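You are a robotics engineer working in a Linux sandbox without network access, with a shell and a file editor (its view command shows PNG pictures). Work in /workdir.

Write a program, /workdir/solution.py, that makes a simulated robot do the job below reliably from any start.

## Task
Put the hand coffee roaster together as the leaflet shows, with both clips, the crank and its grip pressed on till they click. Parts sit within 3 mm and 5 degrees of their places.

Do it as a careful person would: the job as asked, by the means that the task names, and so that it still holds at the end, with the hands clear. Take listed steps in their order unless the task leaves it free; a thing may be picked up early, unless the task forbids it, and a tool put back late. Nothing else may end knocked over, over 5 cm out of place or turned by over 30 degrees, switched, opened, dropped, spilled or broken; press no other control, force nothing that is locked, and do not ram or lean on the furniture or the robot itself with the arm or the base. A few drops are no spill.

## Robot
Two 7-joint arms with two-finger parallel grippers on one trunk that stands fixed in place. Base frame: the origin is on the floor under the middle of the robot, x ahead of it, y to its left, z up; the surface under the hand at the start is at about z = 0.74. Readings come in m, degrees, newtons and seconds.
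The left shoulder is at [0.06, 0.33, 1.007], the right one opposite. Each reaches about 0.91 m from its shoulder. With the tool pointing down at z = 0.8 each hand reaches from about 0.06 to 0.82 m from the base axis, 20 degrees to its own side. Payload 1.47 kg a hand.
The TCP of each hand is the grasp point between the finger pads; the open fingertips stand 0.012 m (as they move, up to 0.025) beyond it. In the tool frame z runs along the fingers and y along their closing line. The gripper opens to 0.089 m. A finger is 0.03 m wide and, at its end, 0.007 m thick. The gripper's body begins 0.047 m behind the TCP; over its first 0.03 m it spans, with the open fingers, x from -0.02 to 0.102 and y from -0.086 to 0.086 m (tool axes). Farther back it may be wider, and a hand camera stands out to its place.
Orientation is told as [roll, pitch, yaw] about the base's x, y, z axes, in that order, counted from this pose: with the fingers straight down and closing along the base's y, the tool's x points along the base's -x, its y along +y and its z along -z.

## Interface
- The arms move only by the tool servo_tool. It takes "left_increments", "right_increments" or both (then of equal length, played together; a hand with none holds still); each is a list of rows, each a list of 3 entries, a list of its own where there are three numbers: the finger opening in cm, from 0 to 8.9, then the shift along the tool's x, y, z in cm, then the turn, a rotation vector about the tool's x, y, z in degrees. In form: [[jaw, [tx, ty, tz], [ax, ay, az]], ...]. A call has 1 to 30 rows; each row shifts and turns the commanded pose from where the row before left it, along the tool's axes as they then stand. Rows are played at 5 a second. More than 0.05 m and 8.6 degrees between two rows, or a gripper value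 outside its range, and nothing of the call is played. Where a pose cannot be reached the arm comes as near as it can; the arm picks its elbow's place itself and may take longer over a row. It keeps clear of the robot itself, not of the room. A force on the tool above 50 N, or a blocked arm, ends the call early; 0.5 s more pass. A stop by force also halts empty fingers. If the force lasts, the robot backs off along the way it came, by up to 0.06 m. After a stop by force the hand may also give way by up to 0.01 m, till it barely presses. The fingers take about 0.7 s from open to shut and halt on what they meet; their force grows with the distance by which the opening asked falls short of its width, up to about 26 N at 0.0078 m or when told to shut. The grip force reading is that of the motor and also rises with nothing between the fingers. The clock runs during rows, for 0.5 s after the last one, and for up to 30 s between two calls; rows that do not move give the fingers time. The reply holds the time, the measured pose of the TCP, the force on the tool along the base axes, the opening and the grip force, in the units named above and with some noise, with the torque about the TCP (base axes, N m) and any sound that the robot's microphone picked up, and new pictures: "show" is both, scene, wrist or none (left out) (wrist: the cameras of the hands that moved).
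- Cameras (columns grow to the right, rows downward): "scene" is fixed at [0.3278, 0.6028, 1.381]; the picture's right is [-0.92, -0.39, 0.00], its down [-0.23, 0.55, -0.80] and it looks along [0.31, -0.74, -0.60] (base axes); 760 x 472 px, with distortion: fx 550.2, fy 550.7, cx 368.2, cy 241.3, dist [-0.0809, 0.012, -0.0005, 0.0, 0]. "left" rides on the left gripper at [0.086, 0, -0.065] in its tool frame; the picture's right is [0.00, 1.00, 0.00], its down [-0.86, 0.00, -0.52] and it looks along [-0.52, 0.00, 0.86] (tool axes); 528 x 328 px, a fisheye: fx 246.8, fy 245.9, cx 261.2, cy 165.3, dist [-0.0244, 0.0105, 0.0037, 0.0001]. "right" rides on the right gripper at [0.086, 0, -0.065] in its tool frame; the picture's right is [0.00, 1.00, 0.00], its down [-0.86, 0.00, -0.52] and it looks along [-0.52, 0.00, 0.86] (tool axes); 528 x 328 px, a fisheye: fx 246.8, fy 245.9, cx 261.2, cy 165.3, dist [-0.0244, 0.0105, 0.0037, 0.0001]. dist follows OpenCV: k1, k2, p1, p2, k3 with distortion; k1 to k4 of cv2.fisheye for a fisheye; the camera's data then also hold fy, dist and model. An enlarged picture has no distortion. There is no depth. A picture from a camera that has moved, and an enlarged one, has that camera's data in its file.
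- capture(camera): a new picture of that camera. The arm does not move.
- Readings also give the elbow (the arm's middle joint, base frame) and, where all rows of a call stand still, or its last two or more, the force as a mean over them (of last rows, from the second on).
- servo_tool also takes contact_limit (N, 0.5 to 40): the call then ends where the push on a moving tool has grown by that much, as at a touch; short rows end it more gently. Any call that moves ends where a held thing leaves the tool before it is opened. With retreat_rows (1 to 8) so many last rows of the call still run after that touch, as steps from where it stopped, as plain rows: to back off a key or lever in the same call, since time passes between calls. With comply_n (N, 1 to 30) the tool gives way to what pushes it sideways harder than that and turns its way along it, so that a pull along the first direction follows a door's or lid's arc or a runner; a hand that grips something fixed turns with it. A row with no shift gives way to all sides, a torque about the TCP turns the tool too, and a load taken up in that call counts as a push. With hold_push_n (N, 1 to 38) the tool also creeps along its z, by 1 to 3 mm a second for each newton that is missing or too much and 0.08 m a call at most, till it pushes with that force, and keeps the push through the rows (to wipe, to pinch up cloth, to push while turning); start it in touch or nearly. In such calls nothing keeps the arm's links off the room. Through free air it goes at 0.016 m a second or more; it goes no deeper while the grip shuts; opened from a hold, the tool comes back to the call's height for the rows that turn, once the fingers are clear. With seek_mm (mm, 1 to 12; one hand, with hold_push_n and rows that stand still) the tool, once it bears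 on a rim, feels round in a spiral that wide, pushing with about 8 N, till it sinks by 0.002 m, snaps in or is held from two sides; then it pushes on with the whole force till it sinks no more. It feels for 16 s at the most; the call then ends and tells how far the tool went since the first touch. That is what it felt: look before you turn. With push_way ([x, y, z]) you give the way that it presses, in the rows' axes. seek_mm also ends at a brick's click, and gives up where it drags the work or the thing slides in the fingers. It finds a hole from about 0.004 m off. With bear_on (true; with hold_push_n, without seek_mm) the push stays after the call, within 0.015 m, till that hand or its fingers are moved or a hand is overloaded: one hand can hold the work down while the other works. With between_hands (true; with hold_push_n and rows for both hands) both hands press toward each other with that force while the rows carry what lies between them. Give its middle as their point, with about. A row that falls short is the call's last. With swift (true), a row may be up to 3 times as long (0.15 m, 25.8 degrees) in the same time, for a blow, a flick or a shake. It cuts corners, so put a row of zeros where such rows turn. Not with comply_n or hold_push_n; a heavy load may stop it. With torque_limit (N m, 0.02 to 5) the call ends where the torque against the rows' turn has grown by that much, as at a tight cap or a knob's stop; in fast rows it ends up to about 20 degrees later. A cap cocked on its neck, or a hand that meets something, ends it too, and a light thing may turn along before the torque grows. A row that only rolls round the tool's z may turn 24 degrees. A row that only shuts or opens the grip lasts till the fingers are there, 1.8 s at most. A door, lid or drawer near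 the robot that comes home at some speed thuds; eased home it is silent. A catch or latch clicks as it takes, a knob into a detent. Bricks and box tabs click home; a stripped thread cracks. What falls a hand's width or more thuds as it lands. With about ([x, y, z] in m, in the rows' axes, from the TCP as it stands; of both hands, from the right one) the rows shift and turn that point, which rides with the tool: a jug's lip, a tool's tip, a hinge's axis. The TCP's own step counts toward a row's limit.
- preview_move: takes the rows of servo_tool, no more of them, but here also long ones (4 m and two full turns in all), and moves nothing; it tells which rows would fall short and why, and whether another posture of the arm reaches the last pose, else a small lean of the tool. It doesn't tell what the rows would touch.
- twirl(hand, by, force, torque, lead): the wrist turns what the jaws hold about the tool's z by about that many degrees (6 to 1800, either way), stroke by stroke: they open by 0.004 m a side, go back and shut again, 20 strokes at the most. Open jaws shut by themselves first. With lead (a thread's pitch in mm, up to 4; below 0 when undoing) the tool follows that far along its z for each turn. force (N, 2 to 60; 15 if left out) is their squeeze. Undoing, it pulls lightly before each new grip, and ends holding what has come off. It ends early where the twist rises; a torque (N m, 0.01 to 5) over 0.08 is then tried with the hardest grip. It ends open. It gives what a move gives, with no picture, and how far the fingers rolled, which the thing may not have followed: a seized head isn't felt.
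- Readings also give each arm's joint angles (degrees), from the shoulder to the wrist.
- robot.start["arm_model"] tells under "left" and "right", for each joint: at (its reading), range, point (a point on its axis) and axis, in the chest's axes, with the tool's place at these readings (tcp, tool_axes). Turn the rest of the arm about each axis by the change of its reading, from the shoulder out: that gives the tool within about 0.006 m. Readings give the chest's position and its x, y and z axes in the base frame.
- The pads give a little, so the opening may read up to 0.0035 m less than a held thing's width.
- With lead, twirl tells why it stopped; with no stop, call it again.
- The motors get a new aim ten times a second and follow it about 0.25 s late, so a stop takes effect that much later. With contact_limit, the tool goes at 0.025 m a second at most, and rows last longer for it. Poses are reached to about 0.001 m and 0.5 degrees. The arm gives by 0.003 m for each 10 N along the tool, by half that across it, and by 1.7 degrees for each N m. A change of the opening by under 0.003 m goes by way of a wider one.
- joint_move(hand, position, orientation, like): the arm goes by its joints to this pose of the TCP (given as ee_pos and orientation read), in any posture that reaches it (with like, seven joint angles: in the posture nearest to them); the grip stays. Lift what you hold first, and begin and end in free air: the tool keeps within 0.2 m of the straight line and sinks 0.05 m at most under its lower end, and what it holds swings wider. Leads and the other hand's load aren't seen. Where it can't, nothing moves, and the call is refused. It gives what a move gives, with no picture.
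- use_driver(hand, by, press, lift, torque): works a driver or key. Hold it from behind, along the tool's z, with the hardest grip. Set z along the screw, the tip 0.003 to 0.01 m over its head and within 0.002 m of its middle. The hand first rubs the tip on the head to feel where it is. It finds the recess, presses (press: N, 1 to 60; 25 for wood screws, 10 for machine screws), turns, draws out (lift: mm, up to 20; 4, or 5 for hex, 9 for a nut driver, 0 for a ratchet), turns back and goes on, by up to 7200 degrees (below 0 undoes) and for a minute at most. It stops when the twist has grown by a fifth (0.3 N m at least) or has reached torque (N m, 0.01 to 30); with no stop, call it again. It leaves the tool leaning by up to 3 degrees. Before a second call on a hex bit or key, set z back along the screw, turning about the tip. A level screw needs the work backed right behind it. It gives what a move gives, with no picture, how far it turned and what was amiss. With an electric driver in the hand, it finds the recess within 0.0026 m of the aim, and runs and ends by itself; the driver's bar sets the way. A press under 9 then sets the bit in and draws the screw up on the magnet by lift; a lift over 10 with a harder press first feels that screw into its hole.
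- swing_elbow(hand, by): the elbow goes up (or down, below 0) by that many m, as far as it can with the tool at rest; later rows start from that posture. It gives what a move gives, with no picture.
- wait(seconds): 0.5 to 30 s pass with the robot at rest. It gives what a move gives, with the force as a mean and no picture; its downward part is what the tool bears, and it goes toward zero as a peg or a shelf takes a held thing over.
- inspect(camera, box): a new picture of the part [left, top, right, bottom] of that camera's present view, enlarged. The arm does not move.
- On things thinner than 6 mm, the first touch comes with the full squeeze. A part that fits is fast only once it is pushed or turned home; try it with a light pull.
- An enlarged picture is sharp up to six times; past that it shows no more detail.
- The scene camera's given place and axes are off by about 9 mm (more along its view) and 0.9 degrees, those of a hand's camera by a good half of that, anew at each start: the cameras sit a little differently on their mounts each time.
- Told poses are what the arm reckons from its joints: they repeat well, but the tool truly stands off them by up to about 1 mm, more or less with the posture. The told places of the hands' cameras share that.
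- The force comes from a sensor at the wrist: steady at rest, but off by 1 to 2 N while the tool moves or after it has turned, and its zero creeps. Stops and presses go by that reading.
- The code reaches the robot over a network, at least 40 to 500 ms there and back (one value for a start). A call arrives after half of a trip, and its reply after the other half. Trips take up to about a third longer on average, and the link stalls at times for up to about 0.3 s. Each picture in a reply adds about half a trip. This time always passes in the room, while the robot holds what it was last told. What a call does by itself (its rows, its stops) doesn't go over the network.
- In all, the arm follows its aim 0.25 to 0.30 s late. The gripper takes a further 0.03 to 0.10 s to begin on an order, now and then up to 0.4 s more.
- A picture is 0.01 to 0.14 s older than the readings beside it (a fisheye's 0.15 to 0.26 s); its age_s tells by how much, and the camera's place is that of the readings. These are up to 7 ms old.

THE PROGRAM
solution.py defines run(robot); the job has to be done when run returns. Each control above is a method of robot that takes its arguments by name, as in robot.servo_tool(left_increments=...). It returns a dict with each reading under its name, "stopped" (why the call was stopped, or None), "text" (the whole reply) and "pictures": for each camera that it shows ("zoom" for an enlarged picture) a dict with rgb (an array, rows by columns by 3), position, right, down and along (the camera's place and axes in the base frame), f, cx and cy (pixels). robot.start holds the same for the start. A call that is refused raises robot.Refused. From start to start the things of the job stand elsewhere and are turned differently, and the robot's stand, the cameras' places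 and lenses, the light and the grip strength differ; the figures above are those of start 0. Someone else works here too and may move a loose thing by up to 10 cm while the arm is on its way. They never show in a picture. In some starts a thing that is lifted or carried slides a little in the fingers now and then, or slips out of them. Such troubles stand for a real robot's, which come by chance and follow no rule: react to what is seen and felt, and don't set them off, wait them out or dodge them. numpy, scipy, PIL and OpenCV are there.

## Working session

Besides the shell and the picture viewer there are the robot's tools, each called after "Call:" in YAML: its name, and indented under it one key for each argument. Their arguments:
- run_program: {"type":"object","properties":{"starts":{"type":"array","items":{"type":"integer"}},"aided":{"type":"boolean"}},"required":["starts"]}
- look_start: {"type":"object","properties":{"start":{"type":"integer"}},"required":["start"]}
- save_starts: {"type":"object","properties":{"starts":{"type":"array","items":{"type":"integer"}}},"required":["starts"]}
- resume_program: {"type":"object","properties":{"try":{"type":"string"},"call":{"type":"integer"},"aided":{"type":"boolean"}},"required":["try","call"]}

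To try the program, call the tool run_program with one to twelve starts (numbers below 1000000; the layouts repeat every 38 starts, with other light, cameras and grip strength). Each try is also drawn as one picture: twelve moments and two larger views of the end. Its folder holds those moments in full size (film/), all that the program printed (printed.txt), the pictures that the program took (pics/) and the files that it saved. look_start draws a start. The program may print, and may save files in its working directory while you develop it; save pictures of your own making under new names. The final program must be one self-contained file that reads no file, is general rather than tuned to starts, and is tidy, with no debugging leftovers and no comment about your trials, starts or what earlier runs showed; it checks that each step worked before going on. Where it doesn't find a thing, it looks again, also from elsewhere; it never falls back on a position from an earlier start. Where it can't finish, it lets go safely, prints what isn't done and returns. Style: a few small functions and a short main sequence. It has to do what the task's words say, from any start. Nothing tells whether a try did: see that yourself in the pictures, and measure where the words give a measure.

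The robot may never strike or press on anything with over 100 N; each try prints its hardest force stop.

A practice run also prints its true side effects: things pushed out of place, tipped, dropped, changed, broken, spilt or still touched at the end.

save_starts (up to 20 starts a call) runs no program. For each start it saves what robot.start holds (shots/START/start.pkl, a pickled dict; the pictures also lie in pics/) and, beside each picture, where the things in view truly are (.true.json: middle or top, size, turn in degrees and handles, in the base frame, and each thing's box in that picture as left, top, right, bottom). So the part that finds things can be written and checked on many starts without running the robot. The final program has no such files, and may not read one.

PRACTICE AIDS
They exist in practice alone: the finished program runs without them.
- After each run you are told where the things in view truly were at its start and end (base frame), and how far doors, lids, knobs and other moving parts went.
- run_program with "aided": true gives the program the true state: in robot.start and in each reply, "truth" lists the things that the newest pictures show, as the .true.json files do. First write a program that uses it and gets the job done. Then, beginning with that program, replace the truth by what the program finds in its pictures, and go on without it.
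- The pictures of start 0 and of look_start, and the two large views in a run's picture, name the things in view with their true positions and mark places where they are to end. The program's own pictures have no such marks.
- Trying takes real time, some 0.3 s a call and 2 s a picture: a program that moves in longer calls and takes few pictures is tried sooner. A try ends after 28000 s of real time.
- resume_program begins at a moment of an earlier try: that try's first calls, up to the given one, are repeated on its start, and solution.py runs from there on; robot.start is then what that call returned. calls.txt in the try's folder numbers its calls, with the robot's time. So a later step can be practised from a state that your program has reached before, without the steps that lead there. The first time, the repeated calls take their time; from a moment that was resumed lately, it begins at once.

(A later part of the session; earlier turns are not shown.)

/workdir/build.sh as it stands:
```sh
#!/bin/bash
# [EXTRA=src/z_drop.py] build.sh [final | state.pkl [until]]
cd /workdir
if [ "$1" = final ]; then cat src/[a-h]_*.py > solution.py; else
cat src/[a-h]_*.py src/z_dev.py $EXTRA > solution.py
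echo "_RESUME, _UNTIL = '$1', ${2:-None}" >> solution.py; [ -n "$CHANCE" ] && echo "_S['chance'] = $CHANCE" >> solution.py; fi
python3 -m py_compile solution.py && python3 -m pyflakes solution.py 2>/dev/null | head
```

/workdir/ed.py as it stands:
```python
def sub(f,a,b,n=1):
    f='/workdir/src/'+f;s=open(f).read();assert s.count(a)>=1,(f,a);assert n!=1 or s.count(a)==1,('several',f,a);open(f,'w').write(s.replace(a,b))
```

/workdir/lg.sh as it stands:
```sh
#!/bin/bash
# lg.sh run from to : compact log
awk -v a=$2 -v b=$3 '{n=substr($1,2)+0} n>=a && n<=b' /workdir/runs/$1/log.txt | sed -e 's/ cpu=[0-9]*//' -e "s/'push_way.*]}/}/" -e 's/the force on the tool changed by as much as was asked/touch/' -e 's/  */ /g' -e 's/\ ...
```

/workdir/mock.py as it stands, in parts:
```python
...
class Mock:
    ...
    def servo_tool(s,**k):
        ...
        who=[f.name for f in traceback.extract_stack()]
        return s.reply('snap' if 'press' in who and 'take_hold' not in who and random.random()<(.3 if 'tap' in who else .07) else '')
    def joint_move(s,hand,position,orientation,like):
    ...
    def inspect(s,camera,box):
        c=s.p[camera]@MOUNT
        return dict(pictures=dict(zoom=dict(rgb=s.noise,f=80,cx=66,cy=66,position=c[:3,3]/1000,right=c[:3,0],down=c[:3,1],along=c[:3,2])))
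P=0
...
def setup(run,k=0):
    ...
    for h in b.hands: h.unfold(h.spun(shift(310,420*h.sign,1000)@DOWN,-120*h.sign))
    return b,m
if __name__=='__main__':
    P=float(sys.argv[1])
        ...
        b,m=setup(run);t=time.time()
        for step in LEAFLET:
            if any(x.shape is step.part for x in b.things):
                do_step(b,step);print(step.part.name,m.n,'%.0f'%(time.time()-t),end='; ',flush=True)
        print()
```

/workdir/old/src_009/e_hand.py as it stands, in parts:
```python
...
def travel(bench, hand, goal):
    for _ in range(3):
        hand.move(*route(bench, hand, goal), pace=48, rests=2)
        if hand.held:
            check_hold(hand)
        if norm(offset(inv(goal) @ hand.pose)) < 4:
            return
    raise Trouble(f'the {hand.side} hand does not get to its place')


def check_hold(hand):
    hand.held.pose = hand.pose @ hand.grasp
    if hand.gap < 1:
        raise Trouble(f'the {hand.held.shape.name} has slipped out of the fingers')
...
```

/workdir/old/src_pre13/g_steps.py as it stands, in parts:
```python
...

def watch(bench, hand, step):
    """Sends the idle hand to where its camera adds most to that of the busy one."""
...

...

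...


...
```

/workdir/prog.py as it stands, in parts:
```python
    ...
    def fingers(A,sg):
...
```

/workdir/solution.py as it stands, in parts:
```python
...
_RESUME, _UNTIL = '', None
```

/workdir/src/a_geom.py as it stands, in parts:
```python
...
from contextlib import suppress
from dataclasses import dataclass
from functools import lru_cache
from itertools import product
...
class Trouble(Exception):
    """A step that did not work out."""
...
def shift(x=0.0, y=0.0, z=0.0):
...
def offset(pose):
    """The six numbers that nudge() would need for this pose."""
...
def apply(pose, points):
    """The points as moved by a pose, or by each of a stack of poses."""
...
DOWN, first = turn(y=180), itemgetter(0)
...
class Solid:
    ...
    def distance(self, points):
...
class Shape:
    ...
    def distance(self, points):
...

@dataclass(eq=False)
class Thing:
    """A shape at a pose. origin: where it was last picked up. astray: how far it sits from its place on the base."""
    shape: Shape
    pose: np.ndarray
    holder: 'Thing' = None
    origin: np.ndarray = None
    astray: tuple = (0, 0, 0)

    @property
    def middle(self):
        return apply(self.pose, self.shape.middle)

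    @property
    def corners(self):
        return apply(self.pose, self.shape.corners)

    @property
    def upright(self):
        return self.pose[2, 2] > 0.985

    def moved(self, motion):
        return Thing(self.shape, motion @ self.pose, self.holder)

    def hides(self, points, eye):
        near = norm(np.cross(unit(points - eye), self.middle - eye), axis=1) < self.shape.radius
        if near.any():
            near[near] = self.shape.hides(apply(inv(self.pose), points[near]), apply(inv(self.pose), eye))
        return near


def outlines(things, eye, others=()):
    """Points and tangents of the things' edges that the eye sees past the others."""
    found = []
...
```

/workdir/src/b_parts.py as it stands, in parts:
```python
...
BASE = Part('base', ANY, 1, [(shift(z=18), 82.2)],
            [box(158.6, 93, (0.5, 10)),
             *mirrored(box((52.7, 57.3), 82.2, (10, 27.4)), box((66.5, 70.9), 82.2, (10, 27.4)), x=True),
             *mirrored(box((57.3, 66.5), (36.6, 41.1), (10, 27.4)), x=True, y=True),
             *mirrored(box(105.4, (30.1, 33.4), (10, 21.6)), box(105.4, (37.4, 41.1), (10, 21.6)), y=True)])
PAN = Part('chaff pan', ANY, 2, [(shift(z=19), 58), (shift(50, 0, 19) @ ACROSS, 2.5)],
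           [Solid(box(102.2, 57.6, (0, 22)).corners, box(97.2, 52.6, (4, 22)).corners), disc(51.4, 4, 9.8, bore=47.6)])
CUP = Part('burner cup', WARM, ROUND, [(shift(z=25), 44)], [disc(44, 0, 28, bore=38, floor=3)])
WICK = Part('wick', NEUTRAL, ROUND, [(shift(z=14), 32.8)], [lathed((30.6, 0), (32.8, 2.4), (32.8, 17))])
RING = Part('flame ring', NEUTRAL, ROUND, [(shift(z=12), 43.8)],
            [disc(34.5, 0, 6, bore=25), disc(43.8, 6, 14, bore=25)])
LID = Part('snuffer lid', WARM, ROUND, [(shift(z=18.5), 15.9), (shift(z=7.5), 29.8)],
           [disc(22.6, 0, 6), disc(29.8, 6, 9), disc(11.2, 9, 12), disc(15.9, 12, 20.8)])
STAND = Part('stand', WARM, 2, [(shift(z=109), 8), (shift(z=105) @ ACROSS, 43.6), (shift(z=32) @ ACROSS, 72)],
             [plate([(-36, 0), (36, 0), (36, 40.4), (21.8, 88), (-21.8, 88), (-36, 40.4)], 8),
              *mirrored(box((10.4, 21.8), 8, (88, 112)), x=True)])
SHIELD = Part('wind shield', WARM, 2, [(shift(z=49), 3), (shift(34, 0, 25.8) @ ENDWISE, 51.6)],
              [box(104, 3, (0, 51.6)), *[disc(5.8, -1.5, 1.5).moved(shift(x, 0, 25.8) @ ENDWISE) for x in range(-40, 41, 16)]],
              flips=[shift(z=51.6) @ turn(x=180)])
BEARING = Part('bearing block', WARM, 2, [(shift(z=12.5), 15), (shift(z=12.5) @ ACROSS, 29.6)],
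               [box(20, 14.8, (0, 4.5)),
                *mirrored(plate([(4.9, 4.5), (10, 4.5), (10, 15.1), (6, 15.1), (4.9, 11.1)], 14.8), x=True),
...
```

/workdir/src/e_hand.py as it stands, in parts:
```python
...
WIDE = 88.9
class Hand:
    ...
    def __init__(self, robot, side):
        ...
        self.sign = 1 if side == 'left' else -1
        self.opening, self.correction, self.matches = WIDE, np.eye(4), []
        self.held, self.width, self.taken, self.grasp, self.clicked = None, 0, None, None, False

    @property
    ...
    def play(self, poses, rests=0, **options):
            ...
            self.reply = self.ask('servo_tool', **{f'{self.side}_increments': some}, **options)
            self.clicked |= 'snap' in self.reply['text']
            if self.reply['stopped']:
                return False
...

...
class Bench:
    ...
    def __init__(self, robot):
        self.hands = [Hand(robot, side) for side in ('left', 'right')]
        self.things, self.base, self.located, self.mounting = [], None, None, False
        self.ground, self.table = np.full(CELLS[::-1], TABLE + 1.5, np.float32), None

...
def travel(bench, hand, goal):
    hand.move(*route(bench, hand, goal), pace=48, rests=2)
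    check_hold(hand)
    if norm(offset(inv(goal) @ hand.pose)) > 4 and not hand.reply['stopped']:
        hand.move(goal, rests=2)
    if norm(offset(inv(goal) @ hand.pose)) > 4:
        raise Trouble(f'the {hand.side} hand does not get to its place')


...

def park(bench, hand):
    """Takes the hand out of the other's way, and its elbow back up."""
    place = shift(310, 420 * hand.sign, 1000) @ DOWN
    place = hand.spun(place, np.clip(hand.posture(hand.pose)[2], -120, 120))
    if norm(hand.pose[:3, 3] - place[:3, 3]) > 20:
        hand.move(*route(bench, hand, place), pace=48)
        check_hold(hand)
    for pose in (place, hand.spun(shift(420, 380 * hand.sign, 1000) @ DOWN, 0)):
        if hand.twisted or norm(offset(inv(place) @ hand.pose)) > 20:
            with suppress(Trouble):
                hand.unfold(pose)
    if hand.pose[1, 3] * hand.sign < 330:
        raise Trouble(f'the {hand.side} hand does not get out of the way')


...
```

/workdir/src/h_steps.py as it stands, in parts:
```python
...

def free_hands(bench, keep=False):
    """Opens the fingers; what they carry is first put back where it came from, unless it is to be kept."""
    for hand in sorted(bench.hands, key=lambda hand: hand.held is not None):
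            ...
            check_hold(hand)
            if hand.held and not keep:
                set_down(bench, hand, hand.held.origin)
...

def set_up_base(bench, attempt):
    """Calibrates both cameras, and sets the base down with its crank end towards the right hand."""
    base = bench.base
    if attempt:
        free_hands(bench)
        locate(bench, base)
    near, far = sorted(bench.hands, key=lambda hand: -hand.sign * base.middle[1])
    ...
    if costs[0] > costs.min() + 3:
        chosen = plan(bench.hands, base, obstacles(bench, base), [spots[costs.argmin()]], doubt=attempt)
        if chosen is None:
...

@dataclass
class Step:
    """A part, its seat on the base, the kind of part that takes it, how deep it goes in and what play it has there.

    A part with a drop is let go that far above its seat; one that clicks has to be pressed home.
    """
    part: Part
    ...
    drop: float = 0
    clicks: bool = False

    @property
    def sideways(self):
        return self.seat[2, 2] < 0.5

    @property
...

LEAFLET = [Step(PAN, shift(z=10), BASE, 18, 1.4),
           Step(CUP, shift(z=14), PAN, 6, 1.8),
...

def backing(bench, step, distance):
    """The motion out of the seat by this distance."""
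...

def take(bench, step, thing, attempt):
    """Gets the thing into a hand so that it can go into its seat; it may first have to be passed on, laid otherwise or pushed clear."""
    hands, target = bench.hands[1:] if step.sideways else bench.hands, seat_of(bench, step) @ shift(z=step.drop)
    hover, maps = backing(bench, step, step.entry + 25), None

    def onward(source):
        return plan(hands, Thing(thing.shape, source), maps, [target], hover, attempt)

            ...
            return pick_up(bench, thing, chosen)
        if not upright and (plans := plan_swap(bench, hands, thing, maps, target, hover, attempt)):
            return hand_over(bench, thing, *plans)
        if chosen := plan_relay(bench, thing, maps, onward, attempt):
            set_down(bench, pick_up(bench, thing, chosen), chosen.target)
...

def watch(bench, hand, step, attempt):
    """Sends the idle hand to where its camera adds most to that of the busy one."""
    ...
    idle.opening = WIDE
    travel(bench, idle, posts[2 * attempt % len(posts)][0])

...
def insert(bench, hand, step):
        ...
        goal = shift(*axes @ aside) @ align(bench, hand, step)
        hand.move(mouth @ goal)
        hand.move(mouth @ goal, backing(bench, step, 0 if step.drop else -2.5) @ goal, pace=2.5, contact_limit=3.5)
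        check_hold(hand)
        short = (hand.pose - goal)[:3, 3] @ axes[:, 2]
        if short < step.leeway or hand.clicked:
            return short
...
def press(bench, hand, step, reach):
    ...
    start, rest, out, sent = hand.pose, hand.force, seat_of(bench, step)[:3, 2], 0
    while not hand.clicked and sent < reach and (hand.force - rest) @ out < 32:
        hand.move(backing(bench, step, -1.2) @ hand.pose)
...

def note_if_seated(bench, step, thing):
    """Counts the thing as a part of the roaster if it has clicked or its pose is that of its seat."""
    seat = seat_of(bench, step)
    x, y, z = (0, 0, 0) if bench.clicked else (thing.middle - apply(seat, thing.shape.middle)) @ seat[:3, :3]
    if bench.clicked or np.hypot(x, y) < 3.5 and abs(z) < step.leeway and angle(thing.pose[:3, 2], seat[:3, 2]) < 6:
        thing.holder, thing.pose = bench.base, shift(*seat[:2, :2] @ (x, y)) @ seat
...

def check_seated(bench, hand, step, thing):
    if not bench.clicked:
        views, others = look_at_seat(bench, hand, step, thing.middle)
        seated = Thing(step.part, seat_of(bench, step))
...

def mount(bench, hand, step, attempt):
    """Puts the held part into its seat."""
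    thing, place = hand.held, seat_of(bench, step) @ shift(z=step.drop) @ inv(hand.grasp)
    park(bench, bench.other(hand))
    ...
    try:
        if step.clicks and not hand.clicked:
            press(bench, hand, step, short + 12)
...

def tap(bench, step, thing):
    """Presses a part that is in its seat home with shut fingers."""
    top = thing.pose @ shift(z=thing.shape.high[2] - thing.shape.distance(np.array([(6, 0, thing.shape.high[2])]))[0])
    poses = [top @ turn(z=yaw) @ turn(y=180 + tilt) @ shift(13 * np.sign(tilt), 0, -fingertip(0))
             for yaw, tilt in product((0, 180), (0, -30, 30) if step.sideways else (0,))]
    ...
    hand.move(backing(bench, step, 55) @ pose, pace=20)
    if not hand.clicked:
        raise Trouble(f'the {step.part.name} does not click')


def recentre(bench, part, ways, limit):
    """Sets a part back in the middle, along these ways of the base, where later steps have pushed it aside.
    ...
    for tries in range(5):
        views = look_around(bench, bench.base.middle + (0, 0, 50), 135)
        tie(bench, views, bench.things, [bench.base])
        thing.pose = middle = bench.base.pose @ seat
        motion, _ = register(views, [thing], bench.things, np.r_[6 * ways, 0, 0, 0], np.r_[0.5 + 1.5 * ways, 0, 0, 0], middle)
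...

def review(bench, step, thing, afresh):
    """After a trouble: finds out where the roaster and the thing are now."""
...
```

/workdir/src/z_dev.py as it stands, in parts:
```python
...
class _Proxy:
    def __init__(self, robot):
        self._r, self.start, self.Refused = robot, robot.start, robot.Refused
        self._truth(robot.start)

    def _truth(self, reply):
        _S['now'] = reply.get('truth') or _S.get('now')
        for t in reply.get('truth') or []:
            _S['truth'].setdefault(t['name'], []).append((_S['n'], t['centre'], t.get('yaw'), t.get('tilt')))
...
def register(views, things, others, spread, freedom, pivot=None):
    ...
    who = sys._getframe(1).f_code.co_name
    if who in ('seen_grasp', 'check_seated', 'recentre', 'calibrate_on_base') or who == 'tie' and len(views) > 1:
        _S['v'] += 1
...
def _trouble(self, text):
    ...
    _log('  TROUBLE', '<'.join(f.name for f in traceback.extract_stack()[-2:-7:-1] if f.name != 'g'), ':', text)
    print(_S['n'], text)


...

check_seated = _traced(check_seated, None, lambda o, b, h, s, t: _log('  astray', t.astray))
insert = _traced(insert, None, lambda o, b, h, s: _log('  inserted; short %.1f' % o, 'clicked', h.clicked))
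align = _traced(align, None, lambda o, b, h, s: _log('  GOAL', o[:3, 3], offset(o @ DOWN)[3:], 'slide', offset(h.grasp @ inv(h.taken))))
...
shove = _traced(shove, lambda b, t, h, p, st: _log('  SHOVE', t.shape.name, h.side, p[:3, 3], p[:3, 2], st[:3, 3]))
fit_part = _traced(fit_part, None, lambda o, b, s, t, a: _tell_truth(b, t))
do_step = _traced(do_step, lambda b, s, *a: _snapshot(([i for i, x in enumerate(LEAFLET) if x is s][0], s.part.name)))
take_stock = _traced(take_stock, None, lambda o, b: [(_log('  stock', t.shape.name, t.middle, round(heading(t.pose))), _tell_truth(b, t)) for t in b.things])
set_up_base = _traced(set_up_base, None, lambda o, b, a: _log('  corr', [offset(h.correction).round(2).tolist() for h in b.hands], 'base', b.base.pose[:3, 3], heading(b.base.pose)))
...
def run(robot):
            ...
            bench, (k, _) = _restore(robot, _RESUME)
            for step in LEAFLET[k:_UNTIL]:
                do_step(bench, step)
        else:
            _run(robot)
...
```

```bash
cd /workdir && python3 - <<'E'
from ed import sub
# ---- hand
sub('a_geom.py','from dataclasses import dataclass\n','from dataclasses import dataclass, replace\n')
sub('e_hand.py','''        self.opening, self.correction, self.matches = WIDE, np.eye(4), []
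        self.held, self.width, self.taken, self.grasp, self.clicked = None, 0, None, None, False
''','''        self.opening, self.correction, self.matches, self.snaps, self.pops = WIDE, np.eye(4), [], 0, 0
        self.held, self.width, self.taken, self.grasp = None, 0, None, None
''')
sub('e_hand.py','''    @property
    def twisted(self):
        return abs(self.reply[f'{self.side}_joint angles'][2]) > 35

    def ask(self, control, **arguments):
        try:
            return getattr(self.robot, control)(**arguments)
        except self.robot.Refused as refusal:
            raise Trouble(f'refused: {refusal}') from None
''','''    @property
    def cramped(self):
        """Whether a rolling joint is near its end, or the wrist has flipped over."""
        joints = self.reply[f'{self.side}_joint angles']
        return np.abs(joints[:5:2]).max() > 155 or joints[5] < 0

    @property
    def twisted(self):
        """Whether the elbow has drifted aside."""
        return abs(self.reply[f'{self.side}_joint angles'][2]) > 30 or self.cramped

    def misses(self, pose):
        return norm(offset(inv(pose) @ self.pose))

    def ask(self, control, **arguments):
        """Calls the robot, and counts the sounds of catches that take (snaps) and that come undone (pops)."""
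        try:
            reply = getattr(self.robot, control)(**arguments)
        except self.robot.Refused as refusal:
            raise Trouble(f'refused: {refusal}') from None
        self.snaps += reply['text'].count('snap')
        self.pops += reply['text'].count('pop')
        return reply
''')
sub('e_hand.py','''            self.clicked |= 'snap' in self.reply['text']
''','')
sub('e_hand.py','''        self.things, self.base, self.located, self.mounting = [], None, None, False
''','''        self.things, self.steps, self.base, self.located, self.mounting = [], [], None, None, False
''')
sub('e_hand.py','''    @property
    def clicked(self):
        return any(hand.clicked for hand in self.hands)

''','')
sub('e_hand.py','''    hand.move(*route(bench, hand, goal), pace=48, rests=2)
    check_hold(hand)
    if norm(offset(inv(goal) @ hand.pose)) > 4 and not hand.reply['stopped']:
        hand.move(goal, rests=2)
    if norm(offset(inv(goal) @ hand.pose)) > 4:
        raise Trouble(f'the {hand.side} hand does not get to its place')
''','''    """Takes the hand to the goal; if the arm falls short or ends up cramped, it is unfolded and goes again."""
    for again in (False, True):
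        if again:
            park(bench, hand, unfold=True)
        free = hand.move(*route(bench, hand, goal), pace=48, rests=2)
        check_hold(hand)
        if free and 4 < hand.misses(goal) < 30:
            free = hand.move(goal, rests=2)
        if not free or hand.misses(goal) < 4 and not hand.cramped:
            break
    if hand.misses(goal) > 4:
        raise Trouble(f'the {hand.side} hand does not get to its place')
''')
sub('e_hand.py','''def park(bench, hand):
''','''def park(bench, hand, unfold=False):
''')
sub('e_hand.py','''    if norm(hand.pose[:3, 3] - place[:3, 3]) > 20:
        hand.move(*route(bench, hand, place), pace=48)
        check_hold(hand)
    for pose in (place, hand.spun(shift(420, 380 * hand.sign, 1000) @ DOWN, 0)):
        if hand.twisted or norm(offset(inv(place) @ hand.pose)) > 20:
            with suppress(Trouble):
                hand.unfold(pose)
''','''    for _ in range(3):
        if norm(hand.pose[:3, 3] - place[:3, 3]) > 20:
            hand.move(*route(bench, hand, place), pace=48)
            check_hold(hand)
    if unfold or hand.twisted or hand.misses(place) > 20:
        for pose in (place, hand.spun(shift(420, 380 * hand.sign, 1000) @ DOWN, 0)):
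            with suppress(Trouble):
                hand.unfold(pose)
                if not hand.twisted:
                    break
        check_hold(hand)
''')
E
grep -n "stopped" src/*.py | cut -c1-150; grep -h "out of reach" runs/01[4-7]*/log.txt | grep -c STOP; grep -h "out of reach" runs/01[4-7]*/log.txt | grep -vc STOP; grep -h "STOP" runs/01[4-7]*/log.txt | grep -v contact_limit | sed -e 's/  */ /g' | cut -c1-260 | head -8
```

```text
src/e_hand.py:85:        """Sends the hand through the poses, one to a row; tells whether nothing stopped it."""
src/e_hand.py:90:            if self.reply['stopped']:
src/z_dev.py:29:    reply['stopped'] = 'dropped for practice'
src/z_dev.py:62:                _S.setdefault('calls', []).append((_S['n'], name, side, rows, opts, reply['stopped'], g('ee_pos'), g('orientation')))
src/z_dev.py:64:                     'gap %.1f' % (1000 * g('finger_gap')), g('finger_force'), 'q', g('joint angles').round(), 'STOP' if reply['stoppe
0
35
[472 t=1097 cpu=212] servo r 30 p [ 577.3 -128.7 834.7] [ -48.7 -1.3 -179.7] F [ 0.1 -0.5 0.4] gap 0.0 22.6 q [-134. -38. 131. 110. 82. 79. -44.] STOP stopped in row 23 (right hand): the held thing left the tool; 
[548 t=1383 cpu=362] servo r 29 p [602.8 -52.4 920.8] [ 0.1 0.1 -79.7] F [-0.2 0.6 0.5] gap 0.0 23.0 q [ 8. 32. 25. 85. -14. 67. -65.] STOP stopped in row 9 (right hand): the held thing left the tool; 
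[219 t=638 cpu=146] servo l 4 p [527.8 146.4 828.6] [ 0.2 -0.1 149.9] F [ 0.1 -0.1 -0.1] gap 0.0 19.8 q [-18. 22. 42. 119. -20. 46. 6.] STOP stopped in row 4 (left hand): the held thing left the tool; 
[154 t=426 cpu=91] servo r 22 p [712.5 -56.8 832.5] [ 1.1 7.9 177.9] F [ 0.4 0. -0.2] gap 0.0 21.3 q [ 20. 52. 7. 65. -11. 58. 32.] STOP 
[175 t=464 cpu=93] servo r 3 p [559.8 -29.9 817.7] [ -0.4 -0.1 -44.8] F [-0.3 0. 0.6] gap 0.0 21.5 q [ 4. 36. 33. 98. -24. 53. -89.] STOP 
[195 t=499 cpu=95] servo l 11 p [545.8 63.3 833.4] [ -0.1 0. -123.1] F [ 0. -0.3 0.4] gap 0.0 18.5 q [ 11. 26. 20. 106. -12. 49. 93.] STOP 
[215 t=534 cpu=97] servo l 8 p [560. -30.7 834.9] [-0.1 0.2 60. ] F [-0.3 0.3 -0.1] gap 0.0 19.6 q [ 3. 46. 45. 87. -35. 62. -64.] STOP 
[236 t=577 cpu=98] servo l 17 p [695.8 68.8 917.6] [ -2.9 29.9 -177.3] F [0. 0. 0.] gap 0.0 21.7 q [ 4. 33. 28. 92. -49. 41. 61.] STOP 
```

```bash
cd /workdir && python3 - <<'E'
from ed import sub
sub('e_hand.py','''        free = hand.move(*route(bench, hand, goal), pace=48, rests=2)
        check_hold(hand)
        if free and 4 < hand.misses(goal) < 30:
            free = hand.move(goal, rests=2)
        if not free or hand.misses(goal) < 4 and not hand.cramped:
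''','''        if hand.move(*route(bench, hand, goal), pace=48, rests=2) and hand.misses(goal) > 4:
            hand.move(goal, rests=2)
        check_hold(hand)
        if hand.reply['stopped'] or hand.misses(goal) < 4 and not hand.cramped:
''')
sub('e_hand.py','''one to a row; tells whether nothing stopped it."""''','''one to a row; tells whether it got through."""''')
sub('e_hand.py','''            if self.reply['stopped']:
''','''            if self.reply['stopped'] or 'out of reach' in self.reply['text']:
''')
H='h_steps.py'
sub(H,'''def free_hands(bench, keep=False):
    """Opens the fingers; what they carry is first put back where it came from, unless it is to be kept."""''','''def free_hands(bench, keep=None):
    """Opens the fingers; what they carry is first put back where it came from, unless it is the thing to keep."""''')
sub(H,'''            if hand.held and not keep:''','''            if hand.held not in (None, keep):''')
sub(H,'''def set_up_base(bench, attempt):''','''def set_up_base(bench, step):''')
sub(H,'''    if attempt:
        free_hands(bench)
        locate(bench, base)''','''    if step.tries:
        free_hands(bench)
        locate(bench, base)''')
sub(H,'[spots[costs.argmin()]], doubt=attempt)','[spots[costs.argmin()]], doubt=step.tries)')
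sub(H,'''@dataclass
class Step:
    """A part, its seat on the base, the kind of part that takes it, how deep it goes in and what play it has there.

    A part with a drop is let go that far above its seat; one that clicks has to be pressed home.
    """''','''@dataclass(eq=False)
class Step:
    """A part, its seat on the base, the kind of part that takes it, how deep it goes in and what play it has there.

    A part with a drop is let go that far above its seat; one that clicks has to be pressed home.
    thing, tries and done tell which piece of the kit is meant and how far the work on it has got.
    """''')
sub(H,'''    clicks: bool = False

''','''    clicks: bool = False
    thing: Thing = None
    tries: int = 0
    done: bool = False

''')
sub(H,'''LEAFLET = [Step(PAN,''','''LEAFLET = [Step(BASE, np.eye(4), None, 0, 0),
           Step(PAN,''')
sub(H,'''def backing(bench, step, distance):''','''def clicking(bench):
    """The steps whose parts are on the roaster and have to click, the latest first."""
    return [step for step in bench.steps[::-1] if step.clicks and step.thing.holder is bench.base]


def has_clicked(bench, step):
    """Whether more catches hold than the other parts on the roaster account for."""
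    return step.clicks and sum(hand.snaps - hand.pops for hand in bench.hands) > len(set(clicking(bench)) - {step})


def backing(bench, step, distance):''')
sub(H,'''def take(bench, step, thing, attempt):''','''def take(bench, step):''')
sub(H,'''    hover, maps = backing(bench, step, step.entry + 25), None
''','''    thing, hover, maps = step.thing, backing(bench, step, step.entry + 25), None
''')
sub(H,'[target], hover, attempt)','[target], hover, step.tries)')
sub(H,'maps, target, hover, attempt)','maps, target, hover, step.tries)')
sub(H,'maps, onward, attempt)','maps, onward, step.tries)')
sub(H,'def watch(bench, hand, step, attempt):','def watch(bench, hand, step):')
sub(H,'posts[2 * attempt % len(posts)]','posts[2 * step.tries % len(posts)]')
sub(H,'''        hand.move(mouth @ goal)
        hand.move(mouth @ goal, backing(bench, step, 0 if step.drop else -2.5) @ goal, pace=2.5, contact_limit=3.5)
        check_hold(hand)
''','''        if hand.move(mouth @ goal):
            hand.move(mouth @ goal, backing(bench, step, 0 if step.drop else -2.5) @ goal, pace=2.5, contact_limit=3.5)
        check_hold(hand)
''')
sub(H,'if short < step.leeway or hand.clicked:','if short < step.leeway or has_clicked(bench, step):')
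sub(H,'while not hand.clicked and sent','while not has_clicked(bench, step) and sent')
sub(H,'''def note_if_seated(bench, step, thing):
    """Counts the thing as a part of the roaster if it has clicked or its pose is that of its seat."""
    seat = seat_of(bench, step)
    x, y, z = (0, 0, 0) if bench.clicked else (thing.middle - apply(seat, thing.shape.middle)) @ seat[:3, :3]
    if bench.clicked or np.hypot''','''def note_if_seated(bench, step):
    """Counts the step's part as a part of the roaster if it has clicked or its pose is that of its seat."""
    thing, seat, clicked = step.thing, seat_of(bench, step), has_clicked(bench, step)
    x, y, z = (0, 0, 0) if clicked else (thing.middle - apply(seat, thing.shape.middle)) @ seat[:3, :3]
    if clicked or np.hypot''')
sub(H,'''def check_seated(bench, hand, step, thing):
    if not bench.clicked:
''','''def check_seated(bench, hand, step):
    thing = step.thing
    if not has_clicked(bench, step):
''')
sub(H,'''    note_if_seated(bench, step, thing)
    if thing.holder is None:''','''    note_if_seated(bench, step)
    if thing.holder is None:''')
sub(H,'''def mount(bench, hand, step, attempt):
    """Puts the held part into its seat."""
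    thing, place = hand.held, seat_of''','''def mount(bench, hand, step):
    """Puts the held part into its seat."""
    place = seat_of''')
sub(H,'watch(bench, hand, step, attempt)','watch(bench, hand, step)')
sub(H,'if step.clicks and not hand.clicked:','if step.clicks and not has_clicked(bench, step):')
sub(H,'check_seated(bench, hand, step, thing)','check_seated(bench, hand, step)')
sub(H,'''def tap(bench, step, thing):
    """Presses a part that is in its seat home with shut fingers."""
    top = thing.pose @ shift(z=thing.shape.high[2] - thing.shape.distance(np.array([(6, 0, thing.shape.high[2])]))[0])
''','''def tap(bench, step):
    """Presses on a part that is in its seat with shut fingers."""
    height = step.part.high[2]
    top = step.thing.pose @ shift(z=height - step.part.distance(np.array([(6, 0, height)]))[0])
''')
s=open('src/'+H).read()
a=s.index("    if not hand.clicked:\n        raise Trouble(f'the {step.part.name} does not click')");b=s.index('def recentre')
s=s[:a]+'''

def click_home(bench, step):
    """Presses on the step's part till it has clicked; if a catch has come undone, on the other such parts too."""
    for other in (step, *clicking(bench)) if any(hand.pops for hand in bench.hands) else (step,):
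        if not has_clicked(bench, step):
            tap(bench, other)
    if not has_clicked(bench, step):
        raise Trouble(f'the {step.part.name} does not click')


def is_missed(bench, views, thing):
    """Whether the views would show the thing if it were in its place, and do not."""
    return 0 < register(views, [thing], bench.things, (2, 2, 2, 0, 0, 0), (1, 1, 1, 0.5, 0.5, 0.5))[1] < 0.31


def look_over(bench):
    """Views of the whole roaster. A step whose part has left its seat is no longer done."""
    views = look_around(bench, bench.base.middle + (0, 0, 50), 135)
    tie(bench, views, bench.things, [bench.base])
    for step in bench.steps:
        thing, in_sight = step.thing, step.part not in (BASE, WICK, BEARING) and not step.sideways
        if step.done and step.tries < 5 and in_sight and is_missed(bench, views, thing):
            if is_missed(bench, look_around(bench, thing.middle, step.part.radius + 35), thing):
                step.done, thing.holder = False, None
                raise Trouble(f'the {step.part.name} has left its seat')
    return views


'''+s[b:]
a=s.index('def review(')
s=s[:a]+'''def review(bench, step):
    """After a trouble: finds out where the roaster and the step's part are now; every other time it starts afresh."""
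    thing, afresh = step.thing, step.tries % 2 == 0
    free_hands(bench, keep=thing if bench.mounting and not afresh else None)
    locate(bench, bench.base)
    look_over(bench)
    if thing.holder is bench.base:
        thing.holder = None if afresh and not (step.sideways or has_clicked(bench, step)) else bench.base
    elif thing.holder and not afresh:
        locate(bench, thing.holder)
    elif not any(hand.held for hand in bench.hands):
        thing.holder, seat = None, seat_of(bench, step)
        if not has_clicked(bench, step):
            locate(bench, thing, [seat] if norm((thing.middle - seat[:3, 3])[:2]) < 60 else [])
        note_if_seated(bench, step)


def fit_part(bench, step):
    if step.tries:
        review(bench, step)
    if step.thing.holder is not bench.base:
        if not any(hand.held for hand in bench.hands):
            bench.mounting = False
            take(bench, step)
            bench.mounting = True
        hand = next(hand for hand in bench.hands if hand.held)
        if not bench.mounting or hand.held is not step.thing:
            raise Trouble(f'the {hand.held.shape.name} cannot be put back')
        mount(bench, hand, step)
    if step.clicks:
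        click_home(bench, step)
    if step.sideways:
        recentre(bench, DRUM, np.array([1, 0, 0]), 1.2)
        click_home(bench, step)
    if step.part is BEARING and step.seat[0, 3] > 0:
        recentre(bench, LID, np.array([1, 1, 0]), 2)


def allot(bench):
    """Gives each step its piece of the kit; of two alike, the nearer comes first."""
    things = sorted(bench.things, key=lambda thing: thing.middle[0])
    for step in bench.steps:
        step.thing = next(thing for thing in things if thing.shape is step.part)
        things.remove(step.thing)


def assemble(bench):
    """Works on the first step that is not done, till none is left or one has failed ten times."""
    while step := next((step for step in bench.steps if not step.done), None):
        try:
            (set_up_base if step.part is BASE else fit_part)(bench, step)
            step.done = True
        except Trouble as trouble:
            if step.tries >= 9 or isinstance(trouble, Lost):
                raise
            print(f'Trying again, as {trouble}.')
        step.tries += 1


def run(robot):
    bench = Bench(robot)
    bench.steps = [replace(step) for step in LEAFLET]
    try:
        for hand in bench.hands:
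            hand.unfold(hand.spun(shift(310, 420 * hand.sign, 1000) @ DOWN, -120 * hand.sign))
            calibrate_on_fingers(hand)
        take_stock(bench)
        allot(bench)
        assemble(bench)
    except Trouble as trouble:
        print(f'Stopped, as {trouble}. Not done:', ', '.join(step.part.name for step in bench.steps if not step.done))
    with suppress(Trouble):
        free_hands(bench)
        for hand in bench.hands:
            park(bench, hand)
'''
open('src/'+H,'w').write(s)
sub(H,'''        views = look_around(bench, bench.base.middle + (0, 0, 50), 135)
        tie(bench, views, bench.things, [bench.base])
        thing.pose = middle''','''        views = look_over(bench)
        thing.pose = middle''')
E
grep -n "attempt\|\.clicked\|persist" src/[a-h]*.py
```

```text
(no output)
```

```bash
cd /workdir && export OMP_NUM_THREADS=1 OPENBLAS_NUM_THREADS=1 && python3 - <<'E'
from ed import sub
sub('h_steps.py','''        thing, in_sight = step.thing, step.part not in (BASE, WICK, BEARING) and not step.sideways
        if step.done and step.tries < 5 and in_sight and is_missed(bench, views, thing):
''','''        thing, in_sight = step.thing, step.part in (PAN, CUP, RING, LID, STAND, SHIELD, CLIP)
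        if step.done and step.tries < 5 and in_sight and is_missed(bench, views, thing):
''')
Z='z_dev.py'
sub(Z,"lambda o, b, h, s, t: _log('  astray', t.astray)","lambda o, b, h, s: _log('  astray', s.thing.astray)")
sub(Z,"'clicked', h.clicked","'clicked', has_clicked(b, s)")
sub(Z,'''fit_part = _traced(fit_part, None, lambda o, b, s, t, a: _tell_truth(b, t))
do_step = _traced(do_step, lambda b, s, *a: _snapshot(([i for i, x in enumerate(LEAFLET) if x is s][0], s.part.name)))
''','''fit_part = _traced(fit_part, lambda b, s: s.tries or _snapshot((b.steps.index(s) - 1, s.part.name)), lambda o, b, s: _tell_truth(b, s.thing))
park = _traced(park, lambda b, h, unfold=False: unfold and _log('  AGAIN', h.side))
''')
sub(Z,"if who in ('seen_grasp', 'check_seated', 'recentre', 'calibrate_on_base') or","if who == 'is_missed' and 0 < support < 0.36 or who in ('seen_grasp', 'check_seated', 'recentre', 'calibrate_on_base') or")
sub(Z,'''            for step in LEAFLET[k:_UNTIL]:
                do_step(bench, step)
''','''            bench.steps = [replace(step) for step in LEAFLET]
            things = sorted(bench.things, key=lambda t: t.middle[0])
            for j, step in enumerate(bench.steps):
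                step.done, step.tries = j <= k, int(j <= k + 1)
                step.thing = min((t for t in things if t.shape is step.part and (t.holder is bench.base) == (0 < j <= k)),
                                 key=lambda t: j <= k and norm(t.pose - bench.base.pose @ step.seat))
                things.remove(step.thing)
            bench.hands[0].snaps = len(clicking(bench))
            bench.steps = bench.steps[:_UNTIL and _UNTIL + 1]
            assemble(bench)
''')
sub(Z,"    print(_S['n'], text)\n","")
s=open('mock.py').read()
s=s.replace('''        for step in LEAFLET:
            if any(x.shape is step.part for x in b.things):
                do_step(b,step);print(step.part.name,m.n,'%.0f'%(time.time()-t),end='; ',flush=True)
''','''        assemble(b);print('done',m.n,'%.0f'%(time.time()-t),[s.tries for s in b.steps])
''').replace("    return b,m\n","    b.steps=[replace(s) for s in LEAFLET];allot(b);b.steps[0].done=True\n    return b,m\n")
s=s.replace("return s.reply('snap' if","return s.reply('pop' if 'recentre' in who and sum(h.snaps-h.pops for h in s.bench.hands)>0 and random.random()<P/8 else 'snap' if")
open('mock.py','w').write(s)
s=open('t72.py').read()
s=s.replace("for step in LEAFLET:\n    th=min((x for x in b.things if x.shape is step.part and x.holder is not b.base),key=lambda x:x.middle[0])","allsteps=b.steps\nfor k,step in list(enumerate(allsteps))[1:]:\n    th=step.thing;b.steps=allsteps[:k+1]").replace("do_step(b,step)","assemble(b)")
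open('t72.py','w').write(s)
E
./build.sh final && python3 lint.py; (timeout 300 python3 mock.py 0 011_start14 2>&1 | tail -12 | cut -c1-200 > /tmp/m1.log & timeout 300 python3 mock.py 0.06 011_start14 2>&1 | grep -v "^Trying\|^.hold" | tail -32 | cut -c1-200 > /tmp/m2.log; wait); cat /tmp/m1.log; echo; cat /tmp/m2.log
```

```text
unused imports []
attrs never read set()
    ~~~~^^^^^^^^^^^^^
  File "/workdir/src/h_steps.py", line 233, in take
    return pick_up(bench, thing, chosen)
  File "/workdir/src/h_steps.py", line 50, in pick_up
    confirm(bench, hand.look(thing.middle, thing.shape.radius + 15), thing)
                   ~~~~~~~~~^^^^^^^^^^^^^^^^^^^^^^^^^^^^^^^^^^^^^^^
  File "/workdir/src/e_hand.py", line 117, in look
    reply = self.ask('inspect', camera=self.side, box=np.r_[centre - half, centre + half].astype(int).tolist())
  File "/workdir/src/e_hand.py", line 50, in ask
    self.snaps += reply['text'].count('snap')
                  ~~~~~^^^^^^^^
KeyError: 'text'

Traceback (most recent call last):
  File "/workdir/mock.py", line 48, in <module>
    assemble(b);print('done',m.n,'%.0f'%(time.time()-t),[s.tries for s in b.steps])
    ~~~~~~~~^^^
  File "/workdir/src/h_steps.py", line 494, in assemble
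    (set_up_base if step.part is BASE else fit_part)(bench, step)
    ~~~~~~~~~~~~~~~~~~~~~~~~~~~~~~~~~~~~~~~~~~~~~~~~^^^^^^^^^^^^^
  File "/workdir/src/h_steps.py", line 467, in fit_part
    take(bench, step)
    ~~~~^^^^^^^^^^^^^
  File "/workdir/src/h_steps.py", line 233, in take
    return pick_up(bench, thing, chosen)
  File "/workdir/src/h_steps.py", line 50, in pick_up
    confirm(bench, hand.look(thing.middle, thing.shape.radius + 15), thing)
                   ~~~~~~~~~^^^^^^^^^^^^^^^^^^^^^^^^^^^^^^^^^^^^^^^
  File "/workdir/src/e_hand.py", line 117, in look
    reply = self.ask('inspect', camera=self.side, box=np.r_[centre - half, centre + half].astype(int).tolist())
  File "/workdir/src/e_hand.py", line 50, in ask
    self.snaps += reply['text'].count('snap')
                  ~~~~~^^^^^^^^
KeyError: 'text'
```

```bash
cd /workdir && export OMP_NUM_THREADS=1 OPENBLAS_NUM_THREADS=1 && python3 - <<'E'
from ed import sub
sub('e_hand.py','''        self.snaps += reply['text'].count('snap')
        self.pops += reply['text'].count('pop')
''','''        heard = ' '.join(line for line in reply['text'].splitlines() if 'heard:' in line)
        self.snaps += heard.count('snap')
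        self.pops += heard.count('pop')
''')
s=open('mock.py').read()
s=s.replace("return dict(pictures=","return dict(text='',pictures=").replace("s.reply('pop' if","s.reply('heard: pop' if").replace("else 'snap' if","else 'heard: snap' if")
open('mock.py','w').write(s)
E
(timeout 300 python3 mock.py 0 011_start14 2>&1 | tail -12 | cut -c1-200 > /tmp/m1.log & timeout 300 python3 mock.py 0.06 011_start14 2>&1 | grep -v "^Trying\|^.hold" | tail -32 | cut -c1-200 > /tmp/m2.log; wait); cat /tmp/m1.log; echo; cat /tmp/m2.log; ls runs/017_start1/state*; grep -n "SETDOWN\|TROUBLE\|LOCATE base" runs/017_start1/log.txt | head -12 | cut -c1-150
```

```text
[hold right 15.9 [ 7.  1. 82. -1. 10. 15.] ]
[hold left 56 [-20.  -0. 118.  -0.  -0.  -0.] ]
[hold left 56 [-20.  -0. 118.  -0.  -0.  -0.] ]
done 323 30 [0, 1, 1, 1, 1, 1, 1, 1, 1, 1, 1, 1, 1, 1, 1, 1, 1]


runs/017_start1/state0150.pkl
runs/017_start1/state0171.pkl
runs/017_start1/state0194.pkl
runs/017_start1/state0217.pkl
runs/017_start1/state0239.pkl
runs/017_start1/state0262.pkl
runs/017_start1/state0289.pkl
runs/017_start1/state0312.pkl
runs/017_start1/state0341.pkl
runs/017_start1/state0368.pkl
179:[137 t=386 cpu=106]   SETDOWN base [490. -50. 740.] tilt 0
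543:[422 t=854 cpu=171]   TROUBLE insert<mount<fit_part : the bearing block stops 27 mm short of its seat
544:[422 t=854 cpu=171]   LOCATE base [490.5 -48.7 754. ] true [(array([490., -50., 754.]), 0)]
609:[478 t=937 cpu=186]   TROUBLE insert<mount<fit_part : the bearing block stops 35 mm short of its seat
610:[478 t=937 cpu=186]   SETDOWN bearing block [ 543.7 -206.7  739.9] tilt 0
618:[485 t=953 cpu=186]   LOCATE base [490.9 -48.8 755. ] true [(array([490., -50., 754.]), 0)]
699:[557 t=1080 cpu=220]   TROUBLE insert<mount<fit_part : the bearing block stops 35 mm short of its seat
700:[557 t=1080 cpu=220]   LOCATE base [490.4 -49.1 754.1] true [(array([490., -50., 754.]), 0)]
765:[613 t=1162 cpu=235]   TROUBLE insert<mount<fit_part : the bearing block stops 34 mm short of its seat
766:[613 t=1162 cpu=235]   SETDOWN bearing block [ 543.9 -206.1  740.5] tilt 0
774:[620 t=1179 cpu=235]   LOCATE base [490.7 -49.1 754.7] true [(array([490., -50., 754.]), 0)]
799:[645 t=1251 cpu=257]   TROUBLE close_on<close_on<pick_up<take : the fingers hold 0 mm instead of 15 mm
```

```bash
cd /workdir && export OMP_NUM_THREADS=1 OPENBLAS_NUM_THREADS=1 && W=130 ./lg.sh 017_start1 481 486; ./build.sh /workdir/runs/017_start1/state0368.pkl 11; tail -2 solution.py; (timeout 100 python3 -u mock.py 0.06 011_start14 2>&1 | grep -v "^Trying\|^.hold" | tail -32 | cut -c1-200)
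```

```text
[481 t=945] servo r 3 p [543.9 -206. 824.3] [0.2 0.2 143.7] F [0.1 -0.4 -0.5] gap 14.8 28.1 
[482 t=948] servo r 5 {cl: 6} p [542.5 -205.9 788.2] [0.2 0.2 144.1] F [-0.1 0.3 0. ] gap 14.8 28.6 
[483 t=950] servo r 11 {cl: 4} p [542.9 -206. 769.7] [0.2 0.2 144.1] F [0.1 -0.2 0. ] gap 14.8 28.0 STOP stopped in row 11 (right 
[484 t=951] servo r 2 p [542.9 -206. 769.6] [0.2 0.2 144.1] F [0.1 0.1 -0.3] gap 19.2 0.0 
[485 t=953] servo r 5 p [542.6 -205.8 824.5] [0.2 0.2 144.1] F [0.2 -0.5 -0.6] gap 19.2 0.0 
[485 t=953] LOCATE base [490.9 -48.8 755. ] true [(array([490., -50., 754.]), 0)]
[486 t=956] servo r 10 p [484.6 -77.9 954.6] [-0.3 0.2 119.9] F [0.1 -0.3 -0.1] gap 88.8 0.1 
        _log('END')
_RESUME, _UNTIL = '/workdir/runs/017_start1/state0368.pkl', 11
The snuffer lid stays 2 mm off the middle.
   T: the crank is not where it was
done 405 37 [0, 1, 1, 1, 1, 1, 1, 1, 1, 1, 1, 1, 1, 1, 1, 2, 1]
```

Call:
resume_program:
  try: "017_start1"
  call: 485
  aided: true

```text
start 1: the program ran to its end; ended at 956 s after 1 calls; force stops 0; side effects: none; picture: runs/018_start1/film.png
truly, at the start (base frame, m): iron roaster base middle [0.529, -0.045, 0.754], turned 0.0 degrees; chaff pan middle [0.759, 0.05, 0.751], turned 167.0 degrees; brass burner cup middle [0.407, 0.068, 0.754], turned 133.0 degrees; felt wick pad middle [0.517, 0.082, 0.748], turned -169.0 degrees; black flame ring middle [0.677, -0.043, 0.747], turned -107.0 degrees; snuffer lid middle [0.547, 0.152, 0.751], turned 155.0 degrees; copper wind shield middle [0.67, 0.186, 0.772], turned -98.0 degrees; red drum stand middle [0.745, 0.176, 0.802], turned -98.0 degrees; brass bearing block middle [0.588, -0.28, 0.748], turned -121.0 degrees; copper wind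 shield middle [0.707, 0.181, 0.772], turned -98.0 degrees; red drum stand middle [0.783, 0.17, 0.802], turned -98.0 degrees; brass bearing block middle [0.544, -0.208, 0.748], turned 144.0 degrees; pierced steel drum middle [0.764, -0.23, 0.773], turned 165.0 degrees; black keeper clip middle [0.375, -0.263, 0.749], turned -117.0 degrees; black keeper clip middle [0.644, -0.167, 0.749], turned -72.0 degrees; roaster crank middle [0.43, -0.186, 0.753], turned 43.0 degrees
truly, at the end (base frame, m): iron roaster base middle [0.49, -0.05, 0.754], turned -100.0 degrees; chaff pan middle [0.49, -0.049, 0.761], turned 80.0 degrees; brass burner cup middle [0.49, -0.05, 0.768], turned 123.0 degrees; felt wick pad middle [0.489, -0.049, 0.766], turned -178.0 degrees; black flame ring middle [0.49, -0.049, 0.783], turned -101.0 degrees; snuffer lid middle [0.49, -0.049, 0.794], turned 129.0 degrees; copper wind shield middle [0.525, -0.056, 0.776], turned -100.0 degrees; red drum stand middle [0.494, 0.012, 0.814], turned 170.0 degrees; brass bearing block middle [0.588, -0.28, 0.748], turned -121.0 degrees; copper wind shield middle [0.455, -0.044, 0.776], turned -100.0 degrees; red drum stand middle [0.479, -0.111, 0.806], turned 170.0 degrees; brass bearing block middle [0.543, -0.208, 0.748], turned 144.0 degrees; pierced steel drum middle [0.764, -0.23, 0.773], turned 165.0 degrees; black keeper clip middle [0.375, -0.263, 0.749], turned -117.0 degrees; black keeper clip middle [0.644, -0.167, 0.749], turned -72.0 degrees; roaster crank middle [0.43, -0.186, 0.753], turned 43.0 degrees
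e "solution.py", line 1927, in fit_part
    review(bench, step)
    ~~~~~~^^^^^^^^^^^^^
  File "solution.py", line 1912, in review
    locate(bench, bench.base)
    ~~~~~~^^^^^^^^^^^^^^^^^^^
  File "solution.py", line 2131, in g
    out = f(*a, **k)
  File "solution.py", line 1455, in locate
    views = look_around(bench, centre, 150)
  File "solution.py", line 1368, in look_around
    views += [] if hand.held else tour(bench, hand, eyes, point, radius)
                                  ~~~~^^^^^^^^^^^^^^^^^^^^^^^^^^^^^^^^^^
  File "solution.py", line 1099, in tour
    views.append(hand.look(target, radius))
                 ~~~~~~~~~^^^^^^^^^^^^^^^^
  File "solution.py", line 2080, in _look2
    view = _look(self, point, radius)
  File "solution.py", line 953, in look
    lens = self.robot.start['pictures'][self.side]
           ~~~~~~~~~~~~~~~~~~~~~~~~~~~~^^^^^^^^^^^
KeyError: 'right'
```

```bash
cd /workdir && python3 - <<'E'
from ed import sub
sub('z_dev.py','''        self._truth(robot.start)
''','''        self._truth(robot.start)
        if _RESUME:
            number = _RESUME.split('start')[1].split('/')[0]
            self.start = {**robot.start, 'pictures': pickle.load(open(f'/workdir/shots/{number}/start.pkl', 'rb'))['pictures']}
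''')
E
ls shots/1/start.pkl; ./build.sh /workdir/runs/017_start1/state0368.pkl 11; wc -l solution.py
```

```text
shots/1/start.pkl
2244 solution.py
```

Call:
resume_program:
  try: "017_start1"
  call: 485
  aided: true

```text
start 1: the program ran to its end; ended at 1343 s after 179 calls; force stops 0; side effects: none; picture: runs/019_start1/film.png
truly, at the start (base frame, m): iron roaster base middle [0.529, -0.045, 0.754], turned 0.0 degrees; chaff pan middle [0.759, 0.05, 0.751], turned 167.0 degrees; brass burner cup middle [0.407, 0.068, 0.754], turned 133.0 degrees; felt wick pad middle [0.517, 0.082, 0.748], turned -169.0 degrees; black flame ring middle [0.677, -0.043, 0.747], turned -107.0 degrees; snuffer lid middle [0.547, 0.152, 0.751], turned 155.0 degrees; copper wind shield middle [0.67, 0.186, 0.772], turned -98.0 degrees; red drum stand middle [0.745, 0.176, 0.802], turned -98.0 degrees; brass bearing block middle [0.588, -0.28, 0.748], turned -121.0 degrees; copper wind shield middle [0.707, 0.181, 0.772], turned -98.0 degrees; red drum stand middle [0.783, 0.17, 0.802], turned -98.0 degrees; brass bearing block middle [0.544, -0.208, 0.748], turned 144.0 degrees; pierced steel drum middle [0.764, -0.23, 0.773], turned 165.0 degrees; black keeper clip middle [0.375, -0.263, 0.749], turned -117.0 degrees; black keeper clip middle [0.644, -0.167, 0.749], turned -72.0 degrees; roaster crank middle [0.43, -0.186, 0.753], turned 43.0 degrees
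truly, at the end (base frame, m): iron roaster base middle [0.49, -0.05, 0.754], turned -100.0 degrees; chaff pan middle [0.49, -0.049, 0.761], turned 80.0 degrees; brass burner cup middle [0.49, -0.05, 0.768], turned 123.0 degrees; black flame ring middle [0.49, -0.049, 0.783], turned -101.0 degrees; snuffer lid middle [0.49, -0.049, 0.794], turned 129.0 degrees; copper wind shield middle [0.525, -0.056, 0.776], turned -100.0 degrees; red drum stand middle [0.501, 0.011, 0.806], turned 170.0 degrees; brass bearing block middle [0.479, -0.11, 0.846], turned 170.0 degrees; copper wind shield middle [0.455, -0.044, 0.776], turned -100.0 degrees; red drum stand middle [0.479, -0.111, 0.806], turned 170.0 degrees; brass bearing block middle [0.501, 0.012, 0.846], turned 170.0 degrees; pierced steel drum middle [0.764, -0.23, 0.773], turned 165.0 degrees; black keeper clip middle [0.375, -0.263, 0.749], turned -117.0 degrees; black keeper clip middle [0.644, -0.167, 0.749], turned -72.0 degrees; roaster crank middle [0.43, -0.186, 0.753], turned 43.0 degrees; wooden crank grip middle [0.651, -0.296, 0.759], turned 75.0 degrees
Trying again, as the stand has left its seat.
Trying again, as the fingers hold 0 mm instead of 15 mm.
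```

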